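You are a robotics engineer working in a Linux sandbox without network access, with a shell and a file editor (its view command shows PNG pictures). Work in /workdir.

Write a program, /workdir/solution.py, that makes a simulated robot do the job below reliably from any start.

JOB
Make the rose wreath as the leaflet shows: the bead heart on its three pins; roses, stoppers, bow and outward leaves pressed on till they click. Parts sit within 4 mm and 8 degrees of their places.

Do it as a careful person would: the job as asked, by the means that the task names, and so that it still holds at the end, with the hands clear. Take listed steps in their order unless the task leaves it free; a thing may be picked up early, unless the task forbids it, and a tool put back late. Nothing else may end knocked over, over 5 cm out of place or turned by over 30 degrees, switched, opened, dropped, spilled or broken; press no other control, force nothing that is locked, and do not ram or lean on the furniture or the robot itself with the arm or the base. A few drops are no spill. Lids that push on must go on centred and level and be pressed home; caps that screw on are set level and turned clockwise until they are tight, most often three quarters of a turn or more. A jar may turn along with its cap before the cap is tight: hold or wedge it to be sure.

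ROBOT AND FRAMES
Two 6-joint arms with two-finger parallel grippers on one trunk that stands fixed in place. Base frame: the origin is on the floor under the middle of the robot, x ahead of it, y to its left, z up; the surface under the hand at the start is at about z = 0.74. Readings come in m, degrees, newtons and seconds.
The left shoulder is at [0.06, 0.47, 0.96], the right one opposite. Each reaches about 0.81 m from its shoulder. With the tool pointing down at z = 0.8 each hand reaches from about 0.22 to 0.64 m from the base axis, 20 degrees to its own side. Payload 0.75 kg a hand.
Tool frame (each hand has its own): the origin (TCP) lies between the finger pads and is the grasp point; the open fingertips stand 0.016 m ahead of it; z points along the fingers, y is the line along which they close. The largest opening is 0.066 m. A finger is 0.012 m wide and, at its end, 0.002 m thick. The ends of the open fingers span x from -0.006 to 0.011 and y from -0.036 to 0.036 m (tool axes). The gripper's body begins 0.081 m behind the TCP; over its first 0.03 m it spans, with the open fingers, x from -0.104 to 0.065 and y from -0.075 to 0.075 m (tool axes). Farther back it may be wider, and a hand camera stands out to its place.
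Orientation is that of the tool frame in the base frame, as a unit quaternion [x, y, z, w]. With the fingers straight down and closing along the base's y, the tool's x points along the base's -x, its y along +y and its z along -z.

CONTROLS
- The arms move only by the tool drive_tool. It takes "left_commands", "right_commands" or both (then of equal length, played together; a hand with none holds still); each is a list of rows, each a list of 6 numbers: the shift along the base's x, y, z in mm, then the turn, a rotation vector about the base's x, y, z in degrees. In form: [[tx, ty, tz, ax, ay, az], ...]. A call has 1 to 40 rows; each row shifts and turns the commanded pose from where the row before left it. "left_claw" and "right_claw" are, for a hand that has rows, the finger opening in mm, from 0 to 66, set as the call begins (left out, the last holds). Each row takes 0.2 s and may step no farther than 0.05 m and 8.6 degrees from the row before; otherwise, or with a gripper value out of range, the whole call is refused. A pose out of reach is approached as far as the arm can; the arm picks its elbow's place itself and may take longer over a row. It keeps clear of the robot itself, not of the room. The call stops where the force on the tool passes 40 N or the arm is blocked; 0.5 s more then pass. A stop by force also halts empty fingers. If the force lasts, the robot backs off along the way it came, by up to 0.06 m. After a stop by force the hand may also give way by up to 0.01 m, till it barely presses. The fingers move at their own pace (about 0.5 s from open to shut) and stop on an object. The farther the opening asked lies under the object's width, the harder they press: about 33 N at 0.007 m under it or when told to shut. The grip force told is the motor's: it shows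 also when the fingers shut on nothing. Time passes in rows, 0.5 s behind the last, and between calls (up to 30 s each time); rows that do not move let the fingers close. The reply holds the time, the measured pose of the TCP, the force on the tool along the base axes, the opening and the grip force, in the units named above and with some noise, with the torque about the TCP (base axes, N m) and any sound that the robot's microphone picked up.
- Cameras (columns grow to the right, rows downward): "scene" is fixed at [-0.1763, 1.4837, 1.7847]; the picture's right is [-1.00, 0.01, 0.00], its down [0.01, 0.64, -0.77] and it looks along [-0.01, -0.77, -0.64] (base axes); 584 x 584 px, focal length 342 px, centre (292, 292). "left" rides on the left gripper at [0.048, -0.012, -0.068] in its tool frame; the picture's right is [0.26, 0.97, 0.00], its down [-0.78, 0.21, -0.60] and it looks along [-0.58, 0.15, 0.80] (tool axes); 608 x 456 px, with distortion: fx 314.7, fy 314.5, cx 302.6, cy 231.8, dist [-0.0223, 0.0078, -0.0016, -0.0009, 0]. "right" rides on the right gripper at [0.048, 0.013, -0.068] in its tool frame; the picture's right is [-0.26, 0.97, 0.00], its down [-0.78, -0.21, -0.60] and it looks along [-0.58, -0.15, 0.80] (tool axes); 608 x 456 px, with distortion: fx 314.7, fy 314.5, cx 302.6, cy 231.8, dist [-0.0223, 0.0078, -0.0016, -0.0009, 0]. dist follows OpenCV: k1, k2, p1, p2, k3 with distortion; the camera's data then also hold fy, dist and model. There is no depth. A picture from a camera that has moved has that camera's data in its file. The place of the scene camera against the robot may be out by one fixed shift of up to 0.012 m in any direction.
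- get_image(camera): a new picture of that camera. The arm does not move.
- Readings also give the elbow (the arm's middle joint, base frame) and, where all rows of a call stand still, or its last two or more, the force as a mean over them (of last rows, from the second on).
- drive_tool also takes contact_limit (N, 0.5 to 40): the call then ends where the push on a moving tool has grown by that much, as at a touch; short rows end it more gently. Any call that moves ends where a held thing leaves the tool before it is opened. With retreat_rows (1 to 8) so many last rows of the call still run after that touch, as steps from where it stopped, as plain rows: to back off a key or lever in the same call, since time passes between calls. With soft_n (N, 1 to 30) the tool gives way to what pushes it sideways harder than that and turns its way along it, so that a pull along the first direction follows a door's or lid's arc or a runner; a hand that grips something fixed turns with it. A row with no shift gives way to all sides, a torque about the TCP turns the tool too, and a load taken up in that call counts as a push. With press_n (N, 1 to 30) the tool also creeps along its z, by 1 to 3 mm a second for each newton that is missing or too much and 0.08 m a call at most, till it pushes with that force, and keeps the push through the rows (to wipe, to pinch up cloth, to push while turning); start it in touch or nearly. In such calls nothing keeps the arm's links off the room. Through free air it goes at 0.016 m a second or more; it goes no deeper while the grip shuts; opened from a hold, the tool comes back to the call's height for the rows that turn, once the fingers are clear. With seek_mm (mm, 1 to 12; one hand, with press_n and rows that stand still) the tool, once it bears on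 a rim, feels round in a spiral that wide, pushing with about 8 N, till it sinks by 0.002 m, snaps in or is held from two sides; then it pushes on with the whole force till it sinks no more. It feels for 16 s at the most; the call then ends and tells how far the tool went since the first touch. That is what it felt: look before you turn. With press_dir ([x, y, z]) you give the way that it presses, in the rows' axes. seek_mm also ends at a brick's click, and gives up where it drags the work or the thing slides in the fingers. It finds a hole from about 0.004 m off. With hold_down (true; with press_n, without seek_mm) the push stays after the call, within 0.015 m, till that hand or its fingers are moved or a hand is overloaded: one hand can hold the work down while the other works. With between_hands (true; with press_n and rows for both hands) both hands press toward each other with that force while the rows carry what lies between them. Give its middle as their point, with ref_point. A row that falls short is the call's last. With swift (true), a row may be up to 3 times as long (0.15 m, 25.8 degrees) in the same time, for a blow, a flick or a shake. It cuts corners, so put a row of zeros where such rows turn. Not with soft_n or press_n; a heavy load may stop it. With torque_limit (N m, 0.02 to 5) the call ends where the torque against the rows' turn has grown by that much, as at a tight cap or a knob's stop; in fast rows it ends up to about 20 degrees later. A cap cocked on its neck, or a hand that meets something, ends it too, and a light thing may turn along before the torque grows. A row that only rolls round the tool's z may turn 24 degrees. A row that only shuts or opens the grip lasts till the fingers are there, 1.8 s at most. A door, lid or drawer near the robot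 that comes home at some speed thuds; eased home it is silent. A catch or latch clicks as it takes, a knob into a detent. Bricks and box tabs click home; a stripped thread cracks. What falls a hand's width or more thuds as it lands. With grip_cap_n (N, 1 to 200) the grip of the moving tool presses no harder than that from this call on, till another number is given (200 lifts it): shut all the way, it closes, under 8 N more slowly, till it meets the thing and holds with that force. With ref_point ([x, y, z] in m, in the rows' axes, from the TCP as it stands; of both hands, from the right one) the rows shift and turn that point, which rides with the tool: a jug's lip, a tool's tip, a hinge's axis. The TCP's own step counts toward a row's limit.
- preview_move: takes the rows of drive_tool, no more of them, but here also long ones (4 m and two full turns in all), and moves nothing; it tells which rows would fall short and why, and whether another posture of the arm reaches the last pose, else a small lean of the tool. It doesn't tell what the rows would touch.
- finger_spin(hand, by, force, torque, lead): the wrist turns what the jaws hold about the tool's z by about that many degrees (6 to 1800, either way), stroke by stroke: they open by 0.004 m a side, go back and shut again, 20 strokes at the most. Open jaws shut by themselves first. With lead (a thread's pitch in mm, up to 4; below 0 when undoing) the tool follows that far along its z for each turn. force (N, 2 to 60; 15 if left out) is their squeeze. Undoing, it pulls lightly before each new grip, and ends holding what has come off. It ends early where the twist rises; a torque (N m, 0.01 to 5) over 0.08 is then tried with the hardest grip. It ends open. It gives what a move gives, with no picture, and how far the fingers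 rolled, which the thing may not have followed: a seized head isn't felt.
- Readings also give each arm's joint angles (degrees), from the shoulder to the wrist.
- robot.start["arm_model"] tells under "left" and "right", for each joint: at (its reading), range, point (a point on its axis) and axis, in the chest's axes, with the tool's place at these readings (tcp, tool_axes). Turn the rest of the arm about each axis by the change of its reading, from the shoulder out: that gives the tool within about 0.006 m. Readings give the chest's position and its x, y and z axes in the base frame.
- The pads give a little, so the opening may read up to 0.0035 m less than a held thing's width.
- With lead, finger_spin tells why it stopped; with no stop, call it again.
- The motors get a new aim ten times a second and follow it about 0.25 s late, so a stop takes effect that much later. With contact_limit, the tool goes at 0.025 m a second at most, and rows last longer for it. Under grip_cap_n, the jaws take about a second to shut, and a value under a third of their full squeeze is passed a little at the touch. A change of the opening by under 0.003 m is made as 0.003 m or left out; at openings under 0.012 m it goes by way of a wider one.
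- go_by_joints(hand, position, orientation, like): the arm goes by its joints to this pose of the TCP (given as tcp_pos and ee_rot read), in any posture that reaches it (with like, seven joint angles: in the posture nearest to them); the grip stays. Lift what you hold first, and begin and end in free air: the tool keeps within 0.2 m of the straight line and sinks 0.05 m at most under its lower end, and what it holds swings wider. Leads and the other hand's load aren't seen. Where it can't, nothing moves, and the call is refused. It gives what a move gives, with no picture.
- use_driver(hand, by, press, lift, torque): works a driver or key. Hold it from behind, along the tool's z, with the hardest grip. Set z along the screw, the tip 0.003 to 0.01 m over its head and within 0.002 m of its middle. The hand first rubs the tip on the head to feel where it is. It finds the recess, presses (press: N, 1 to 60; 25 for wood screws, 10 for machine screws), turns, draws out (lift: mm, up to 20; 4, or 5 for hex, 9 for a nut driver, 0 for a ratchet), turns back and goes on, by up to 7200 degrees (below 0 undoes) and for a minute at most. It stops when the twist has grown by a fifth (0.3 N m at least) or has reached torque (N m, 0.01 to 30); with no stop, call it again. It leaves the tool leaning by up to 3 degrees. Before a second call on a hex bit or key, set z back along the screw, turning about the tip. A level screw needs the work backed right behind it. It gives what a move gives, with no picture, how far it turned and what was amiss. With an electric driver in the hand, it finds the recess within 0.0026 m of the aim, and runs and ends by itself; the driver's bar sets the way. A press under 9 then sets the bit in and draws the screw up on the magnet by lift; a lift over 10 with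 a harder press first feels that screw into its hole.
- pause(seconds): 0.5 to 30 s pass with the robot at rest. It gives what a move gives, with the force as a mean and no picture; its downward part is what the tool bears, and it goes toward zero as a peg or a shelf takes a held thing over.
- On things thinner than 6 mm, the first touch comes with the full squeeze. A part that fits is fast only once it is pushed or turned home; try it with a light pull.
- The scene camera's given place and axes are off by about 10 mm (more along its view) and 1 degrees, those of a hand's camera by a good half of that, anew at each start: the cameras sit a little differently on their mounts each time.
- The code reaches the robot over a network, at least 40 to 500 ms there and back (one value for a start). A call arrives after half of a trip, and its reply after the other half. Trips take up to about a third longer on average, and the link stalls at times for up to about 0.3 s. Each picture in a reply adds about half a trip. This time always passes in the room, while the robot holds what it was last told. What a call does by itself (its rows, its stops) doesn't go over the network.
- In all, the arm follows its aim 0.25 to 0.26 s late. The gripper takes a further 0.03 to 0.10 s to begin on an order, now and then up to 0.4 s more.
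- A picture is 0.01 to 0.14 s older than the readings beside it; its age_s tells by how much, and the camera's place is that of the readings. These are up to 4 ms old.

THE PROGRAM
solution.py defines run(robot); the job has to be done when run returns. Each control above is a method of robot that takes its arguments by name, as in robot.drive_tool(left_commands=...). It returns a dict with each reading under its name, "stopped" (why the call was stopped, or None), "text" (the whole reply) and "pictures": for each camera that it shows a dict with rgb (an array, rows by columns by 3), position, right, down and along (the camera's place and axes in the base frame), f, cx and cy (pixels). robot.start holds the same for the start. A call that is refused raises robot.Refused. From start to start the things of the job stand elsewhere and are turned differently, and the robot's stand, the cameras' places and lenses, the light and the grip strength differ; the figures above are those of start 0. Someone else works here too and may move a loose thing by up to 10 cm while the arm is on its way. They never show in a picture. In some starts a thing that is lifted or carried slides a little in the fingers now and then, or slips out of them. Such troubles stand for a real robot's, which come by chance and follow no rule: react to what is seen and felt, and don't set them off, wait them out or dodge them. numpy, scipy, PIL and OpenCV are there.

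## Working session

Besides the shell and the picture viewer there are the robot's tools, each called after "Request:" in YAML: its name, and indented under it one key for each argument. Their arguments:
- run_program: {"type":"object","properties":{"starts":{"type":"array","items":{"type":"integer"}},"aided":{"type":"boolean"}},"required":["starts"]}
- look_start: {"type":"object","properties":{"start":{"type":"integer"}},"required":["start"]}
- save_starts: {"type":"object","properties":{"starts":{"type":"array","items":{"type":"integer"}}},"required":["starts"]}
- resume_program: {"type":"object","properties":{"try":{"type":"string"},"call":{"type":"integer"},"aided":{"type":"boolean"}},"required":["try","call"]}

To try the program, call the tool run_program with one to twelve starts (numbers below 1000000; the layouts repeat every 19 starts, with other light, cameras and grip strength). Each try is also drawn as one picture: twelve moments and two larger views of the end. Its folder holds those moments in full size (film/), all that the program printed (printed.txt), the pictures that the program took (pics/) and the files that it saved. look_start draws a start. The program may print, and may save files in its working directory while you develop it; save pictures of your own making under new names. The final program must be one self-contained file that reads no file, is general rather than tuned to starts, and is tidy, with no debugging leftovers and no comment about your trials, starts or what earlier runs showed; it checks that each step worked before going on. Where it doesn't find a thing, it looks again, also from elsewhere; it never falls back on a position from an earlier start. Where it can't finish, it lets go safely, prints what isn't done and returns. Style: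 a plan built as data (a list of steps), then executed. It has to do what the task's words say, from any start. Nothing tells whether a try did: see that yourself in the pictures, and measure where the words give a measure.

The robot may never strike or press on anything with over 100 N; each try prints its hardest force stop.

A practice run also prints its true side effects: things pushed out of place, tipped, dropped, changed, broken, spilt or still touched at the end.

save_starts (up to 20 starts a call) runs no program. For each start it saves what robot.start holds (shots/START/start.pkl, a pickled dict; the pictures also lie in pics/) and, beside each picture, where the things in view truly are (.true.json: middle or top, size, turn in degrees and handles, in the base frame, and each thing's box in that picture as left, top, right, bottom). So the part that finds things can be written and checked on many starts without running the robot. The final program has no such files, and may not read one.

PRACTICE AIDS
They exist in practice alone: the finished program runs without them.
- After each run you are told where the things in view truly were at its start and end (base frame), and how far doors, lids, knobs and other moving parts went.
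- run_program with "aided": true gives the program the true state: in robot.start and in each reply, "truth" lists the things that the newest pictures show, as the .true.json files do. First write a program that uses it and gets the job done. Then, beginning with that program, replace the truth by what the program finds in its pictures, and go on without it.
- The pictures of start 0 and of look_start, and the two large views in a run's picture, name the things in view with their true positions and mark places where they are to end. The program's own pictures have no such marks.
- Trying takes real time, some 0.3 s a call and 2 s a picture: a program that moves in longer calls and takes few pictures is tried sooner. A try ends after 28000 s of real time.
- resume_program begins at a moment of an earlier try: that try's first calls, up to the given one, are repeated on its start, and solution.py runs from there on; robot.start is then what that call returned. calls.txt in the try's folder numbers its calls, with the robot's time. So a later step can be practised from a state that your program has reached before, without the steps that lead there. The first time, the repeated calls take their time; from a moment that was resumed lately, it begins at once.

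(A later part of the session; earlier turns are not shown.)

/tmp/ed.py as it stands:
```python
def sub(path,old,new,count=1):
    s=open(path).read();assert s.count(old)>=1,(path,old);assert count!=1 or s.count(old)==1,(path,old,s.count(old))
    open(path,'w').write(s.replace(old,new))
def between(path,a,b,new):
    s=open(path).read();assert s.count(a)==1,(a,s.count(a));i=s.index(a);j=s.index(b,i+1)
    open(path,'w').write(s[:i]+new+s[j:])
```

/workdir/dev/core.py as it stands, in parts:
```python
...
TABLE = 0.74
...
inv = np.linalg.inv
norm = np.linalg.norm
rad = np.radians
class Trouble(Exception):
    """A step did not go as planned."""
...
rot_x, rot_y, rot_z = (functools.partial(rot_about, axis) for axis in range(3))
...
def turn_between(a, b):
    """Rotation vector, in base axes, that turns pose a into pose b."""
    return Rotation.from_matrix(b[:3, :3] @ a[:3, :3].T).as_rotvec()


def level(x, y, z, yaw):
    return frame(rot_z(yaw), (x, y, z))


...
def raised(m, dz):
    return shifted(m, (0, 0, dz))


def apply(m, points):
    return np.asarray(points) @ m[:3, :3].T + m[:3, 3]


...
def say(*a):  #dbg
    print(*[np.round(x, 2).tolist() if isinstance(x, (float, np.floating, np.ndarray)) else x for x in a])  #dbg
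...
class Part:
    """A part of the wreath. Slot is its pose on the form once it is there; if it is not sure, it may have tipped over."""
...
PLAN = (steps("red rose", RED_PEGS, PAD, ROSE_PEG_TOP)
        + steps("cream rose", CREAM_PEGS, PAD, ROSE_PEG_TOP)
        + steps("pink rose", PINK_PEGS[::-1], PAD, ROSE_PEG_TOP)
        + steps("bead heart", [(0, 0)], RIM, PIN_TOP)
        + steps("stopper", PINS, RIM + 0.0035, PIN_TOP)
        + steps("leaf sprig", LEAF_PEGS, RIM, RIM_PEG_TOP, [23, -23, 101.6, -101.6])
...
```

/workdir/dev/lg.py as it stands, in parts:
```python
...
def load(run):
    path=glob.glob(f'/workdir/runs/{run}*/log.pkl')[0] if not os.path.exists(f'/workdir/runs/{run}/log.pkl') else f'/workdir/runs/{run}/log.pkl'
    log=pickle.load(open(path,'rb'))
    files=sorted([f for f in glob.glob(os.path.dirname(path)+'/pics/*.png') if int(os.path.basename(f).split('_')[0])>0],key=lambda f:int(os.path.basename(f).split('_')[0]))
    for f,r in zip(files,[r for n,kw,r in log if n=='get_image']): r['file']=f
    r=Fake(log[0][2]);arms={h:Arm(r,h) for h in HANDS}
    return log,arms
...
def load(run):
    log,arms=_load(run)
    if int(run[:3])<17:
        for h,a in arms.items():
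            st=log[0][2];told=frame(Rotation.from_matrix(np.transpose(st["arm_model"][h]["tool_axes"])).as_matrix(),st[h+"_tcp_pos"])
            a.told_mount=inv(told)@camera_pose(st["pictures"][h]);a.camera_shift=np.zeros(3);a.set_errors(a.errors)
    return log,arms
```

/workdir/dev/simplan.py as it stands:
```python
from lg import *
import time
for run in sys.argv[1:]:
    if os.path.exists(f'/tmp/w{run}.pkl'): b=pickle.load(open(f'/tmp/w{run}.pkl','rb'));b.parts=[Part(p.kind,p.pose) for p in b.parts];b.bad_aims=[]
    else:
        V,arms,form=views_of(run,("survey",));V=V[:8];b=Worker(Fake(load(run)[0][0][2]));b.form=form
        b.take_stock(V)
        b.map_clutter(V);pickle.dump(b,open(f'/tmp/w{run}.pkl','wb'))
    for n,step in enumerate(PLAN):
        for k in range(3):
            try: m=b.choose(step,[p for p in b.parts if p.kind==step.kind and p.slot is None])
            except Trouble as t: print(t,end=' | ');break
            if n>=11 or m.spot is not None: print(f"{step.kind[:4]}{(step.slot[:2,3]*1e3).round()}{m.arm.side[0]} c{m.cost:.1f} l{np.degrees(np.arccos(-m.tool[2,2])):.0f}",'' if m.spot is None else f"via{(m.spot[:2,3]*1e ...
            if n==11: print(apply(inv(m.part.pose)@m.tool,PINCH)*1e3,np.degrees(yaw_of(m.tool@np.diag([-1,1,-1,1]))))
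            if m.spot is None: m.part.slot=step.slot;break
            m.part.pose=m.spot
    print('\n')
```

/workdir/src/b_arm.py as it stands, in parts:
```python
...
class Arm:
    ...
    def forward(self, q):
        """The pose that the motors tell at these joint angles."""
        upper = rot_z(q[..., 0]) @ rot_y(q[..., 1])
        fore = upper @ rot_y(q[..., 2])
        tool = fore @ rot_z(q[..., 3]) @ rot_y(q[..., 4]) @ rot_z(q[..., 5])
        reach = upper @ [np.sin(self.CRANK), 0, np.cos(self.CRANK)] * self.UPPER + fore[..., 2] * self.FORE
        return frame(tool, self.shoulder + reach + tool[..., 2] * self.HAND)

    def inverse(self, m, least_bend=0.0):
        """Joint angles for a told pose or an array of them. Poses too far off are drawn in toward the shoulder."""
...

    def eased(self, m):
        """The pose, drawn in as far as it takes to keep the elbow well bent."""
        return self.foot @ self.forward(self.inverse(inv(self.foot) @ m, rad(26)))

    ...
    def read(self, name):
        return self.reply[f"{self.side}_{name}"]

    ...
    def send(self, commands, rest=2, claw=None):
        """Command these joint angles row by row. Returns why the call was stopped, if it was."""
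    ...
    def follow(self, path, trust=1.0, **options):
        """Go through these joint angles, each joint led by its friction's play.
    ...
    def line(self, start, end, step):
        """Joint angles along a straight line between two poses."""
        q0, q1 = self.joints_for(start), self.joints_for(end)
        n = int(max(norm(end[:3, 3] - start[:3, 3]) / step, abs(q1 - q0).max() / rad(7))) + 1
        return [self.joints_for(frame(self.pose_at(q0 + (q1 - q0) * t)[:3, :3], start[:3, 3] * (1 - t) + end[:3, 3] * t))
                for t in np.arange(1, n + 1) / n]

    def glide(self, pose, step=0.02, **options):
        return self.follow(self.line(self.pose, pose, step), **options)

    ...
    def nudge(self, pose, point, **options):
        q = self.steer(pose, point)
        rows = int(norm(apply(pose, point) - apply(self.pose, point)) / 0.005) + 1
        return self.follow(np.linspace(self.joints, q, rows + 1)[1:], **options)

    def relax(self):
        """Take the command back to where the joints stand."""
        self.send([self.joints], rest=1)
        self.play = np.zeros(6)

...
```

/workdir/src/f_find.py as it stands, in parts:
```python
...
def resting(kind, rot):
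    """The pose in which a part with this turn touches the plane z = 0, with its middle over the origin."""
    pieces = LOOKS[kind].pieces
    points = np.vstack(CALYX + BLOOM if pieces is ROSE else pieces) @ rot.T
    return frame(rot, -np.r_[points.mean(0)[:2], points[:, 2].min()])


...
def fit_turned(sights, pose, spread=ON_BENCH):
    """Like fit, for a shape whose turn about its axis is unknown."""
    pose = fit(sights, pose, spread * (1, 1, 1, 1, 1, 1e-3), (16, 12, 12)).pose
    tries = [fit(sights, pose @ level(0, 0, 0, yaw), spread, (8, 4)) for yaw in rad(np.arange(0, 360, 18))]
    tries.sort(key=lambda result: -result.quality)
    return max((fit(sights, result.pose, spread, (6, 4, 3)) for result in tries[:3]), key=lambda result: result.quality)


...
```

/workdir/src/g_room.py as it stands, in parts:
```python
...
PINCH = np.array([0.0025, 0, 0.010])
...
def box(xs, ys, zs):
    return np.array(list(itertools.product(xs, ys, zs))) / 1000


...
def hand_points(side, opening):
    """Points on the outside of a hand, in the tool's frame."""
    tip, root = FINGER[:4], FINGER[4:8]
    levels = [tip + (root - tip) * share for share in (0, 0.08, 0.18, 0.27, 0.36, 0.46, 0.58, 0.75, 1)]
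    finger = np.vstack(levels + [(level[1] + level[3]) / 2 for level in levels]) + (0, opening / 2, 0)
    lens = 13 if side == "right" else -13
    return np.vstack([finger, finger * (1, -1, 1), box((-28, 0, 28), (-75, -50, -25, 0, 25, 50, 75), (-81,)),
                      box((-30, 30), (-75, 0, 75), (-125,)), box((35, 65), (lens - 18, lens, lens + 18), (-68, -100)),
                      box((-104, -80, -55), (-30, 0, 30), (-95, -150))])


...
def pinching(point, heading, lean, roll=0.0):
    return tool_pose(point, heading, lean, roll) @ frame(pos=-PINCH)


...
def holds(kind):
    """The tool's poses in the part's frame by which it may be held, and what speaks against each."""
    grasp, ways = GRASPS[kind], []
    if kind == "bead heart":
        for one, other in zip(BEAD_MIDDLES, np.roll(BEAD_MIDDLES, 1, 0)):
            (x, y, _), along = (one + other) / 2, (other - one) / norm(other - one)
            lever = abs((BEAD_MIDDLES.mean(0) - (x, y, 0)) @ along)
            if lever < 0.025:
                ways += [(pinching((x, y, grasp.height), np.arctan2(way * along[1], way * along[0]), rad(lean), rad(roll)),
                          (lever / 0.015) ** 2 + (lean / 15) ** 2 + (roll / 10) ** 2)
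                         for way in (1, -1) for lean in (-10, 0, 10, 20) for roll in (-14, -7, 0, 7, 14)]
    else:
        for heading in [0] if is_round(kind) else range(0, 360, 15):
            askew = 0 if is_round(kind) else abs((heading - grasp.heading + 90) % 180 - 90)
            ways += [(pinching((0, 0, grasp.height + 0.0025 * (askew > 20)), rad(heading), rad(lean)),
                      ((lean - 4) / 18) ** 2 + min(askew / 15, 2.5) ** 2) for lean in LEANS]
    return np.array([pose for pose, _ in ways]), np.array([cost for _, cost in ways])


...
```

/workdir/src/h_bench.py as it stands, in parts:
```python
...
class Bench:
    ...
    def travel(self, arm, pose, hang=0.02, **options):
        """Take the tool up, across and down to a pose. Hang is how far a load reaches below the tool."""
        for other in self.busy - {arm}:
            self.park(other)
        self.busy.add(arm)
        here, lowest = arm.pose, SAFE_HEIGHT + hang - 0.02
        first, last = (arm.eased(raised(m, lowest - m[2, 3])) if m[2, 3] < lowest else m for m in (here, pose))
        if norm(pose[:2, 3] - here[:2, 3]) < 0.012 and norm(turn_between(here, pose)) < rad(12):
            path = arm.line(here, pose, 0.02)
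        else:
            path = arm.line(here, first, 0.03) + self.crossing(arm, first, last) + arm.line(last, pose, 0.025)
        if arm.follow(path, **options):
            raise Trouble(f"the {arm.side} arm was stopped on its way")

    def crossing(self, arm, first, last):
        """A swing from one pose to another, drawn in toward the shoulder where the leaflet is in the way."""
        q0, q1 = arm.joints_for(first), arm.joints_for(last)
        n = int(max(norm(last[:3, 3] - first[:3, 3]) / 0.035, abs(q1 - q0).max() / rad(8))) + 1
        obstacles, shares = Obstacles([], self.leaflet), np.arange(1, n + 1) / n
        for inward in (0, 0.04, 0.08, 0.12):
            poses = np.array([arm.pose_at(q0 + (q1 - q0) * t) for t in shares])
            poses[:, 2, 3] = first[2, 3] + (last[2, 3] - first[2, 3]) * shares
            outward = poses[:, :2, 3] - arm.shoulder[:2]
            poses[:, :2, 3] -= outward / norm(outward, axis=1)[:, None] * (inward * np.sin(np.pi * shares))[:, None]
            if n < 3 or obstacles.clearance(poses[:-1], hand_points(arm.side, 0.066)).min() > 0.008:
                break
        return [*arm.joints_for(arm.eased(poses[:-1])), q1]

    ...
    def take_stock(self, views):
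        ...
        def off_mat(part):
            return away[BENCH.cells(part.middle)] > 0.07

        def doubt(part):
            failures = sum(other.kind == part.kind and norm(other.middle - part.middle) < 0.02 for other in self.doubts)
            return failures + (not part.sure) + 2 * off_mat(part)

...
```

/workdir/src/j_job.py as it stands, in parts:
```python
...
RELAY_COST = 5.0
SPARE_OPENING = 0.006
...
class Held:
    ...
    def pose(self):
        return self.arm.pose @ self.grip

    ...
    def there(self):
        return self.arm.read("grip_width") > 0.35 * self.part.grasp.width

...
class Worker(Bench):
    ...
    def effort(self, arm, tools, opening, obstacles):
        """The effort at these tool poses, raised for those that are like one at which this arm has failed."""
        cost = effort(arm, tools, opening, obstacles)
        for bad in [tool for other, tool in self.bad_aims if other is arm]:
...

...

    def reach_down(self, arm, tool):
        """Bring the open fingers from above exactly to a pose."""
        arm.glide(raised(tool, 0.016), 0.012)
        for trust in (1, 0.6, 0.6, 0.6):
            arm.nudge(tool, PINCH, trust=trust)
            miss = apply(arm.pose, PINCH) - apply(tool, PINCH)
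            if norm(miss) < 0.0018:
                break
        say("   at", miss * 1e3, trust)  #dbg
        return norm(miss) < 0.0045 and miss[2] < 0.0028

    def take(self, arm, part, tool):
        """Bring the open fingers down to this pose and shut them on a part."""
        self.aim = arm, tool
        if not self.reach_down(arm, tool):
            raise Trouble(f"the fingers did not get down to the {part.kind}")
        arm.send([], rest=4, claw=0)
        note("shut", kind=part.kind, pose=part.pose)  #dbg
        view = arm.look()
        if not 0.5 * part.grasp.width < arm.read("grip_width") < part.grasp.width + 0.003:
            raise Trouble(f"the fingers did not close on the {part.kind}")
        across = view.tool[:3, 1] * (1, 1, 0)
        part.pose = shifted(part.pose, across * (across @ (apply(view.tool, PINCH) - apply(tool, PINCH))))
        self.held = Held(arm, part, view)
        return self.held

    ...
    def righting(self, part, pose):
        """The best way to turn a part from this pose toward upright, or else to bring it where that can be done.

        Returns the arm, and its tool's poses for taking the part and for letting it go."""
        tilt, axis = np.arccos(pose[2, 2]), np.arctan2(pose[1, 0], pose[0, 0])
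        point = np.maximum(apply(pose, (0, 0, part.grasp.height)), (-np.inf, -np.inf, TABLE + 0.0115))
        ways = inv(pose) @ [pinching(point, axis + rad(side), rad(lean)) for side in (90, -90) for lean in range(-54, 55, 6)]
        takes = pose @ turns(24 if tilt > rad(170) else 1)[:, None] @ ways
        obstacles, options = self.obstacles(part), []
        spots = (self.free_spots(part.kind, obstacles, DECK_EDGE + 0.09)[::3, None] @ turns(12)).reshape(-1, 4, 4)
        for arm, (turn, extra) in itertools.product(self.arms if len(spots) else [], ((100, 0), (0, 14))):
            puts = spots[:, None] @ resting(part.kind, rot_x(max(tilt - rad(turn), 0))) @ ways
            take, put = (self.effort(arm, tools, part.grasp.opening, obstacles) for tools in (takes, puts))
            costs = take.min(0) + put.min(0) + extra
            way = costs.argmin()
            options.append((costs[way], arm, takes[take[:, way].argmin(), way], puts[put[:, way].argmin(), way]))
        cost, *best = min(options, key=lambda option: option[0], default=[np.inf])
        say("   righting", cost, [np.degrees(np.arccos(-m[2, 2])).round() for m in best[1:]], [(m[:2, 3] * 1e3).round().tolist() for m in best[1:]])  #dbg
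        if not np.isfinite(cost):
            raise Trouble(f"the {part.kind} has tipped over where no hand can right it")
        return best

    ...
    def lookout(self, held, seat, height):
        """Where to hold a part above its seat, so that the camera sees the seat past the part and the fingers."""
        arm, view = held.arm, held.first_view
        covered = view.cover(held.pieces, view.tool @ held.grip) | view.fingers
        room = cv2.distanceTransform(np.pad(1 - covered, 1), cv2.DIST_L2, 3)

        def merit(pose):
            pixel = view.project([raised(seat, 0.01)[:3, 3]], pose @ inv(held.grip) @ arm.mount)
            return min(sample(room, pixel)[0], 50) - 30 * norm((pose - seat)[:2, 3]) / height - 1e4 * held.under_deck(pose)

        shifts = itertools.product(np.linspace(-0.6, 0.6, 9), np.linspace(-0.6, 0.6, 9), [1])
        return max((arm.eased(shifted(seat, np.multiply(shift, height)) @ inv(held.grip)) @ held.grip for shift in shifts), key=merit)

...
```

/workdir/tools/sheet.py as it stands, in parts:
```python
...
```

```bash
cd /workdir && cat > /tmp/e.py <<'E'
import sys;sys.path.insert(0,'/tmp')
from ed import *
sub('src/f_find.py','np.arange(0, 360, 18))]','np.arange(0, 360, 10))]')
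sub('src/f_find.py','for result in tries[:3])','for result in tries[:4])')
sub('src/g_room.py','''box((35, 65), (lens - 18, lens, lens + 18), (-68, -100)),
                      box((-104, -80, -55), (-30, 0, 30), (-95, -150))])''','''box((35, 65), (lens - 18, lens, lens + 18), (-68, -82, -100)),
                      box((-104, -80, -55), (-30, 0, 30), (-92,)), box((-104,), (-30, 0, 30), (-100, -110, -122, -135, -150))])''')
sub('src/g_room.py','''(pinching((x, y, grasp.height), np.arctan2(way * along[1], way * along[0]), rad(lean), rad(roll)),''',
 '''(pinching((x, y, grasp.height + abs(roll) / 7000), np.arctan2(way * along[1], way * along[0]), rad(lean), rad(roll)),''')
sub('src/b_arm.py','''    def eased(self, m):
        """The pose, drawn in as far as it takes to keep the elbow well bent."""
        return self.foot @ self.forward(self.inverse(inv(self.foot) @ m, rad(26)))''','''    def eased(self, m, bend=36):
        """The pose, drawn in as far as it takes to keep the elbow bent by so many degrees."""
        return self.foot @ self.forward(self.inverse(inv(self.foot) @ m, rad(bend)))''')
between('src/h_bench.py','        first, last = (arm.eased(raised(m, lowest','    def crossing','''        first, last = (arm.eased(raised(m, max(lowest - m[2, 3], 0))) for m in (here, pose))
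        if norm(pose[:2, 3] - here[:2, 3]) < 0.012 and norm(turn_between(here, pose)) < rad(12):
            stopped = arm.glide(pose, **options)
        else:
            path = arm.line(here, first, 0.03) + self.crossing(arm, first, last)
            if norm(arm.eased(pose) - pose) > 0.001:  # a long swing may overshoot, so near full reach the rest is aimed anew
                stopped = arm.follow(path) or arm.glide(pose, 0.025, **options)
            else:
                stopped = arm.follow(path + arm.line(last, pose, 0.025), **options)
        if stopped:
            raise Trouble(f"the {arm.side} arm was stopped on its way")

''')
sub('src/j_job.py','@ inv(held.grip)) @ held.grip for shift in shifts)','@ inv(held.grip), 26) @ held.grip for shift in shifts)')
between('src/j_job.py','    def reach_down','        arm.send([], rest=4, claw=0)','''    def reach_down(self, arm, tool, claw=None):
        """Bring the open fingers exactly to a pose just below them. Returns whether they got there."""
        for trust in (1, 0.6, 0.6, 0.6):
            touched = arm.nudge(tool, PINCH, trust=trust, claw=claw) or arm.read("ft_force")[2] > 15
            miss = apply(arm.pose, PINCH) - apply(tool, PINCH)
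            if touched:
                arm.relax()
            if touched or norm(miss) < 0.0018:
                break
        say("   at", miss * 1e3, trust, "TOUCHED" * bool(touched))  #dbg
        return norm(miss) < 0.0045 and miss[2] < 0.0028

    def take(self, arm, part, tool):
        """Bring the open fingers down to this pose and shut them on a part."""
        self.aim, claw = (arm, tool), None
        stopped = arm.glide(raised(tool, 0.016), 0.012)
        if part.kind == "bead heart" and not stopped:  # only half shut do the fingers get down past the eyelets
            self.reach_down(arm, raised(tool, 0.004))
            claw = part.grasp.width + SPARE_OPENING
        if stopped or not self.reach_down(arm, tool, claw):
            raise Trouble(f"the fingers did not get down to the {part.kind}")
''')
between('src/j_job.py','        for arm, (turn, extra) in itertools.product','        cost, *best = min(options','''        if len(spots):
            puts = [spots[:, None] @ resting(part.kind, rot_x(angle)) @ ways for angle in (max(tilt - rad(100), 0), tilt)]
            efforts = {arm: [self.effort(arm, tools, part.grasp.opening, obstacles) for tools in (takes, *puts)] for arm in self.arms}
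            onward = RELAY_COST + np.min([(moved + turned.min(0)).min(1) for _, turned, moved in efforts.values()], 0)
            for arm, (take, turned, moved) in efforts.items():
                for tools, costs in zip(puts, (take.min(0) + turned, take.min(0) + moved + onward[:, None])):
                    i, way = np.unravel_index(costs.argmin(), costs.shape)
                    options.append((costs[i, way], arm, takes[take[:, way].argmin(), way], tools[i, way]))
''')
sub('src/h_bench.py','+ 2 * off_mat(part)','+ 4 * off_mat(part)')
E
python3 /tmp/e.py && python3 dev/build.py dev/rec.py dev/e8.py && cd dev && ls /tmp/w*.pkl | head -30
```

```text
/tmp/w010_start2.pkl
/tmp/w010_start3.pkl
/tmp/w011_start0.pkl
/tmp/w011_start2.pkl
/tmp/w011_start3.pkl
/tmp/w011_start4.pkl
/tmp/w017_start11.pkl
/tmp/w017_start13.pkl
/tmp/w017_start16.pkl
/tmp/w017_start19.pkl
/tmp/w017_start2.pkl
```

```bash
cd /workdir/dev && python3 simplan.py 017_start11 017_start16 | cut -c1-700; cat > /tmp/a.py <<'E'
import sys;sys.path.insert(0,'/workdir/dev')
from lg import *
import time
b=pickle.load(open('/tmp/w017_start11.pkl','rb'));b.parts=[Part(p.kind,p.pose) for p in b.parts];b.bad_aims=[]
for step in PLAN[:12]:
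    next(p for p in b.parts if p.kind==step.kind and p.slot is None).slot=step.slot
p=[p for p in b.parts if p.kind=='stopper'][0]
for xy in((0.343,0.3),(0.55,0.4),(0.3,-0.2),(0.25,0.28)):
  for yaw in(0,50,100,200,290):
    p.pose=level(*xy,TABLE,0);pose=level(*xy,TABLE,rad(yaw))@resting('stopper',rot_x(rad(90)));t=time.time()
    try:
        arm,take,put=b.righting(p,pose);print('      ',xy,yaw,arm.side,'tilt after',np.degrees(np.arccos((put@inv(take)@pose)[2,2])).round(),round(time.time()-t,1))
    except Trouble as e: print(e)
E
python3 /tmp/a.py | paste - - | sed 's/np.float64//g' | cut -c1-200
```

```text
pink[-19.  28.]r c6.0 l0 via[228.  36.] | pink[27. 80.]r c5.1 l0 via[228.  36.] | pink[78. 91.]r c5.1 l0 via[228.  36.] | bead[0. 0.]l c6.1 l7  | [-24.25  79.45  10.8 ] 47.75621120297183
stop[123.   0.]l c4.0 l16  | stop[-46.  85.]l c0.4 l0  | stop[-46. -85.]l c1.1 l8  | leaf[141.  98.]l c0.2 l0  | leaf[141. -98.]l c7.3 l27  | leaf[ 39. 150.]l c0.6 l8  | leaf[  39. -150.]l c6.5 l16 via[ 276. -108.] | leaf[  39. -150.]r c0.0 l0  | bow[-126.    0.]l c6.3 l0  | 

pink[78. 91.]r c7.4 l22 via[228. 116.] | bead[0. 0.]l c7.7 l7  | [-24.25  79.45  10.8 ] 45.41477038076382
stop[123.   0.]l c4.2 l16  | stop[-46.  85.]l c0.4 l0  | stop[-46. -85.]l c0.5 l8  | leaf[141.  98.]l c0.1 l0  | leaf[141. -98.]l c10.1 l22 via[ 276. -156.] | leaf[141. -98.]r c0.3 l0  | leaf[ 39. 150.]l c0.1 l0  | leaf[  39. -150.]l c10.1 l37 via[ 276. -188.] | leaf[  39. -150.]r c0.0 l0  | bow[-126.    0.]r c6.7 l8  | 

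   righting 4.83 [(42.0), (48.0)] [[343.0, 291.0], [318.0, 218.0]]	       (0.343, 0.3) 0 left tilt after nan 0.8
   righting 6.48 [(24.0), (24.0)] [[351.0, 293.0], [276.0, -114.0]]	       (0.343, 0.3) 50 left tilt after 90.0 0.7
   righting 1.98 [(54.0), (36.0)] [[353.0, 302.0], [319.0, -115.0]]	       (0.343, 0.3) 100 left tilt after 0.0 0.7
   righting 8.89 [(12.0), (12.0)] [[340.0, 308.0], [276.0, -115.0]]	       (0.343, 0.3) 200 left tilt after 90.0 0.7
   righting 8.8 [(12.0), (12.0)] [[335.0, 297.0], [276.0, -115.0]]	       (0.343, 0.3) 290 left tilt after 90.0 0.7
   righting 5.38 [(42.0), (48.0)] [[550.0, 387.0], [384.0, -165.0]]	       (0.55, 0.4) 0 left tilt after 0.0 0.6
   righting 6.91 [(18.0), (18.0)] [[557.0, 394.0], [276.0, -115.0]]	       (0.55, 0.4) 50 left tilt after 90.0 0.6
   righting 6.97 [(18.0), (18.0)] [[559.0, 402.0], [276.0, -115.0]]	       (0.55, 0.4) 100 left tilt after 90.0 0.7
   righting 7.77 [(18.0), (18.0)] [[547.0, 409.0], [276.0, -115.0]]	       (0.55, 0.4) 200 left tilt after 90.0 0.7
   righting 7.33 [(18.0), (18.0)] [[541.0, 397.0], [276.0, -115.0]]	       (0.55, 0.4) 290 left tilt after 90.0 0.7
   righting 5.8 [(0.0), (0.0)] [[300.0, -202.0], [292.0, -154.0]]	       (0.3, -0.2) 0 right tilt after 90.0 0.7
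   righting 4.21 [(42.0), (48.0)] [[307.0, -206.0], [282.0, -210.0]]	       (0.3, -0.2) 50 right tilt after 0.0 0.7
   righting 0.92 [(42.0), (48.0)] [[309.0, -198.0], [282.0, -210.0]]	       (0.3, -0.2) 100 right tilt after 0.0 0.7
   righting 1.86 [(42.0), (48.0)] [[297.0, -192.0], [282.0, -210.0]]	       (0.3, -0.2) 200 right tilt after 0.0 0.7
   righting 5.8 [(0.0), (0.0)] [[299.0, -201.0], [292.0, -154.0]]	       (0.3, -0.2) 290 right tilt after 90.0 0.7
   righting 25.75 [(0.0), (0.0)] [[250.0, 274.0], [314.0, 215.0]]	       (0.25, 0.28) 0 left tilt after 90.0 0.7
   righting inf [(54.0), (144.0)] [[246.0, 284.0], [324.0, -38.0]]	the stopper has tipped over where no hand can right it
   righting 20.96 [(48.0), (42.0)] [[263.0, 282.0], [368.0, -134.0]]	       (0.25, 0.28) 100 left tilt after 0.0 0.7
   righting inf [(54.0), (144.0)] [[252.0, 275.0], [324.0, -38.0]]	the stopper has tipped over where no hand can right it
   righting 26.15 [(6.0), (6.0)] [[245.0, 278.0], [313.0, 215.0]]	       (0.25, 0.28) 290 left tilt after 90.0 0.7/tmp/a.py:12: RuntimeWarning: invalid value encountered in arccos
  arm,take,put=b.righting(p,pose);print('      ',xy,yaw,arm.side,'tilt after',np.degrees(np.arccos((put@inv(take)@pose)[2,2])).round(),round(time.time()-t,1))
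```

```bash
cd /workdir && cat > dev/final.py <<'E'
import glob,re
src=''
for p in sorted(glob.glob('/workdir/src/[a-y]_*.py')):
    lines=[l for l in open(p).read().split('\n') if not l.rstrip().endswith('#dbg')]
    src+='\n'.join(lines).strip('\n')+'\n\n\n'
open('/workdir/dev/final_out.py','w').write(src.rstrip('\n')+'\n')
E
python3 dev/final.py; wc dev/final_out.py; awk 'length>120' dev/final_out.py | wc -l; awk 'length>130' dev/final_out.py | wc -l; python3 -m pyflakes dev/final_out.py 2>&1 | head; python3 -m pycodestyle --version 2>&1 | head -1; python3 -m black --version 2>&1 | head -1
python3 - <<'E'
import re,collections
s=open('/workdir/dev/final_out.py').read()
c=collections.Counter(re.findall(r'[A-Za-z_]\w*',s))
import ast
names=set()
for n in ast.walk(ast.parse(s)):
    if isinstance(n,(ast.FunctionDef,ast.ClassDef)): names.add(n.name)
    if isinstance(n,ast.Name) and isinstance(n.ctx,ast.Store): names.add(n.id)
    if isinstance(n,ast.Attribute) and isinstance(n.ctx,ast.Store): names.add(n.attr)
    if isinstance(n,ast.alias): names.add(n.asname or n.name)
print([n for n in names if c[n]<2])
E
awk 'length>120 {print FNR": "$0}' dev/final_out.py
```

```text
 1785 11331 90303 dev/final_out.py
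46
11
python3.13: No module named pyflakes
python3.13: No module named pycodestyle
python3.13: No module named black
['run']
131:         slope = np.arctan2(np.hypot(x, y), z) + np.arctan2(self.UPPER * np.sin(bend), self.FORE + self.UPPER * np.cos(bend))
190:             n = int(max(norm(b[:3, 3] - a[:3, 3]) / 0.045, norm(turn_between(a, b)) / rad(8), abs(q - last).max() / rad(12))) + 1
192:             rows += [np.r_[(b[:3, 3] - a[:3, 3]) * 1000, np.degrees(turn_between(a, b))].tolist() for a, b in zip(poses, poses[1:])]
225:         return [self.joints_for(frame(self.pose_at(q0 + (q1 - q0) * t)[:3, :3], start[:3, 3] * (1 - t) + end[:3, 3] * t))
258: FINGER = np.array([(x, y, z) for z, xs, ys in [(16.8, (-3, 8), (0, 2.8)), (-50, (-25, 22), (5, 27)), (-60, (-25, 22), (5, 27))]
344:         return ((warm[0] < w) & (w < warm[1]) & (green[0] < g) & (g < green[1]) & (smooth.max(2) > 38)).astype(np.float32)
396:     count, labels, boxes, middles = cv2.connectedComponentsWithStats(((red < 0.62 * ground) & (ground > 45)).astype(np.uint8))
588:                 seen = view.inside(pixels) & (sample(view.hidden, pixels) == 0) & (norm(points - eye[:2], axis=2) < reach)
636:     return [(score, raised(pose, lift)) for score, pose in best_matches(area, total / np.maximum(count, 1), stencils(kind), least)]
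656:     """How a round part rests near a point of a level surface, upright or not, and how well its colours bear that out."""
675:                         score += sample(cv2.filter2D(evidence * (1 - view.hidden), -1, stamp, anchor=(0, 0)), moves + (x, y)) * scale
782:     return Fit(pivot @ twist(x * spread) @ inv(pivot) @ grip, np.mean((norm(misses(x), axis=1) < 1.5) & (found[:, 0] > 0)), len(old))
825:                       box((-30, 30), (-75, 0, 75), (-125,)), box((35, 65), (lens - 18, lens, lens + 18), (-68, -82, -100)),
826:                       box((-104, -80, -55), (-30, 0, 30), (-92,)), box((-104,), (-30, 0, 30), (-100, -110, -122, -135, -150))])
858:         gaps = map_coordinates(self.field, [levels, (x - BENCH.low[0]) / CELL, (y - BENCH.low[1]) / CELL], order=1, mode="nearest")
891:                 ways += [(pinching((x, y, grasp.height + abs(roll) / 7000), np.arctan2(way * along[1], way * along[0]), rad(lean), rad(roll)),
911:     """What speaks against working at each of these tool poses: joints near their ends, a twisted forearm, little room."""
930:                      (-25, 22, 0.2, -0.05), (-90, 0, 0.28, 0), (-50, -5, 0.24, 0), (0, -20, 0.22, 0), (20, 5, 0.18, -0.05)]
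938:     """Where the form is to be kept: where it stands, but within easy reach and with room for the bow before the deck."""
944:     """A part of the wreath. Slot is its pose on the form once it is there; if it is not sure, it may have tipped over."""
991:             if norm(arm.eased(pose) - pose) > 0.001:  # a long swing may overshoot, so near full reach the rest is aimed anew
1090:         free = [peg for peg, middle in zip(PEG_SHAPES, PEG_MIDDLES) if all(norm(middle[:2] - spot) > 0.005 for spot in taken)]
1110:                 self.form = fit([Sight(view, FORM, LOOKS["form"].mix) for view in views], pose, reaches=(16, 12, 8)).pose
1166:         """Unlisted things on the mat with a kind's size and some of its colour: they may be parts that have tipped over."""
1169:         coloured = BENCH.plan(views, [mask * view.tinted(look.warm, look.green) for mask, view in zip(masks, views)], look.plane / 1.4)[0]
1177:                    if other is not without and other.slot is None and (other.kind == "bead heart") == (part.kind == "bead heart"))
1189:                 if score > 0.6 * least and cv2.pointPolygonTest(hull(np.vstack(FORM)[:, :2] * 0.93), apply(inv(self.form), pose[:3, 3])[:2], False) < 0:
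1203:         self.leaflet = next((pose for _, pose in matches if self.form[0, 3] < pose[0, 3] < BENCH.points[-1, 0, 0] - 0.1), None)
1266:         sights, spread = [Sight(view, self.pieces, self.part.look.mix)], np.array([0.002, 0.002, 0.0003, 0.005, 0.005, 0.06])
1287:         """The grip with the roll about the socket that suits all views best; the squeeze gives each roll its own look."""
1293:             scores.append(fit([sight], view.tool @ start, ROLLING, (8, 5, 3), view.tool @ frame(pos=grip[:3, 3])).quality)
1302:         tries = [(fit(sights, view.tool @ start @ frame(pos=(0, 0, slide)), spread, (8, 5, 3, 3), view.tool @ pivot), abs(slide))
1364:                 place, ends = self.efforts(arm, kind, [self.form @ step.slot], grasp.width + SPARE_OPENING, obstacles, 48)
1418:         near = [] if look.pieces is BEADS else self.candidates([view], part.kind, Area.around(part.pose[:3, 3], 0.06), 0.45)
1456:         """Take an upright part. Returns None if it stands so far from where it was that the plan has to be made anew."""
1518:         ways = inv(pose) @ [pinching(point, axis + rad(side), rad(lean)) for side in (90, -90) for lean in range(-54, 55, 6)]
1523:             puts = [spots[:, None] @ resting(part.kind, rot_x(angle)) @ ways for angle in (max(tilt - rad(100), 0), tilt)]
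1524:             efforts = {arm: [self.effort(arm, tools, part.grasp.opening, obstacles) for tools in (takes, *puts)] for arm in self.arms}
1559:             return min(sample(room, pixel)[0], 50) - 30 * norm((pose - seat)[:2, 3]) / height - 1e4 * held.under_deck(pose)
1562:         return max((arm.eased(shifted(seat, np.multiply(shift, height)) @ inv(held.grip), 26) @ held.grip for shift in shifts), key=merit)
1570:             views = [self.carry(held, self.lookout(held, self.form @ slot, step.peg + height)) for height in (0.1, 0.038)]
1644:         view.hide(cv2.dilate(view.cover(hand_shape(held.arm.side, held.arm.read("grip_width")), held.arm.pose), disc(9)))
1649:             result = max((fit(sights, pivot @ twist((0, 0, 0, *rad(turn))) @ inv(pivot) @ held.pose, spread, pivot=pivot)
1650:                           for turn in itertools.product((0, 8, -8), (0, 10, -10), (0, 4, -4))), key=lambda result: result.quality)
1680:         self.view_from(helper, apply(self.form, (0.01, 0.03 * np.sign(arm.shoulder[1]), 0.03)), lean=8, distance=0.29, shoot=False)
1761:     return [Step(kind, level(x, y, seat, rad(yaw)), top - seat) for (x, y), yaw in zip(places, yaws or [0] * len(places))]
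```

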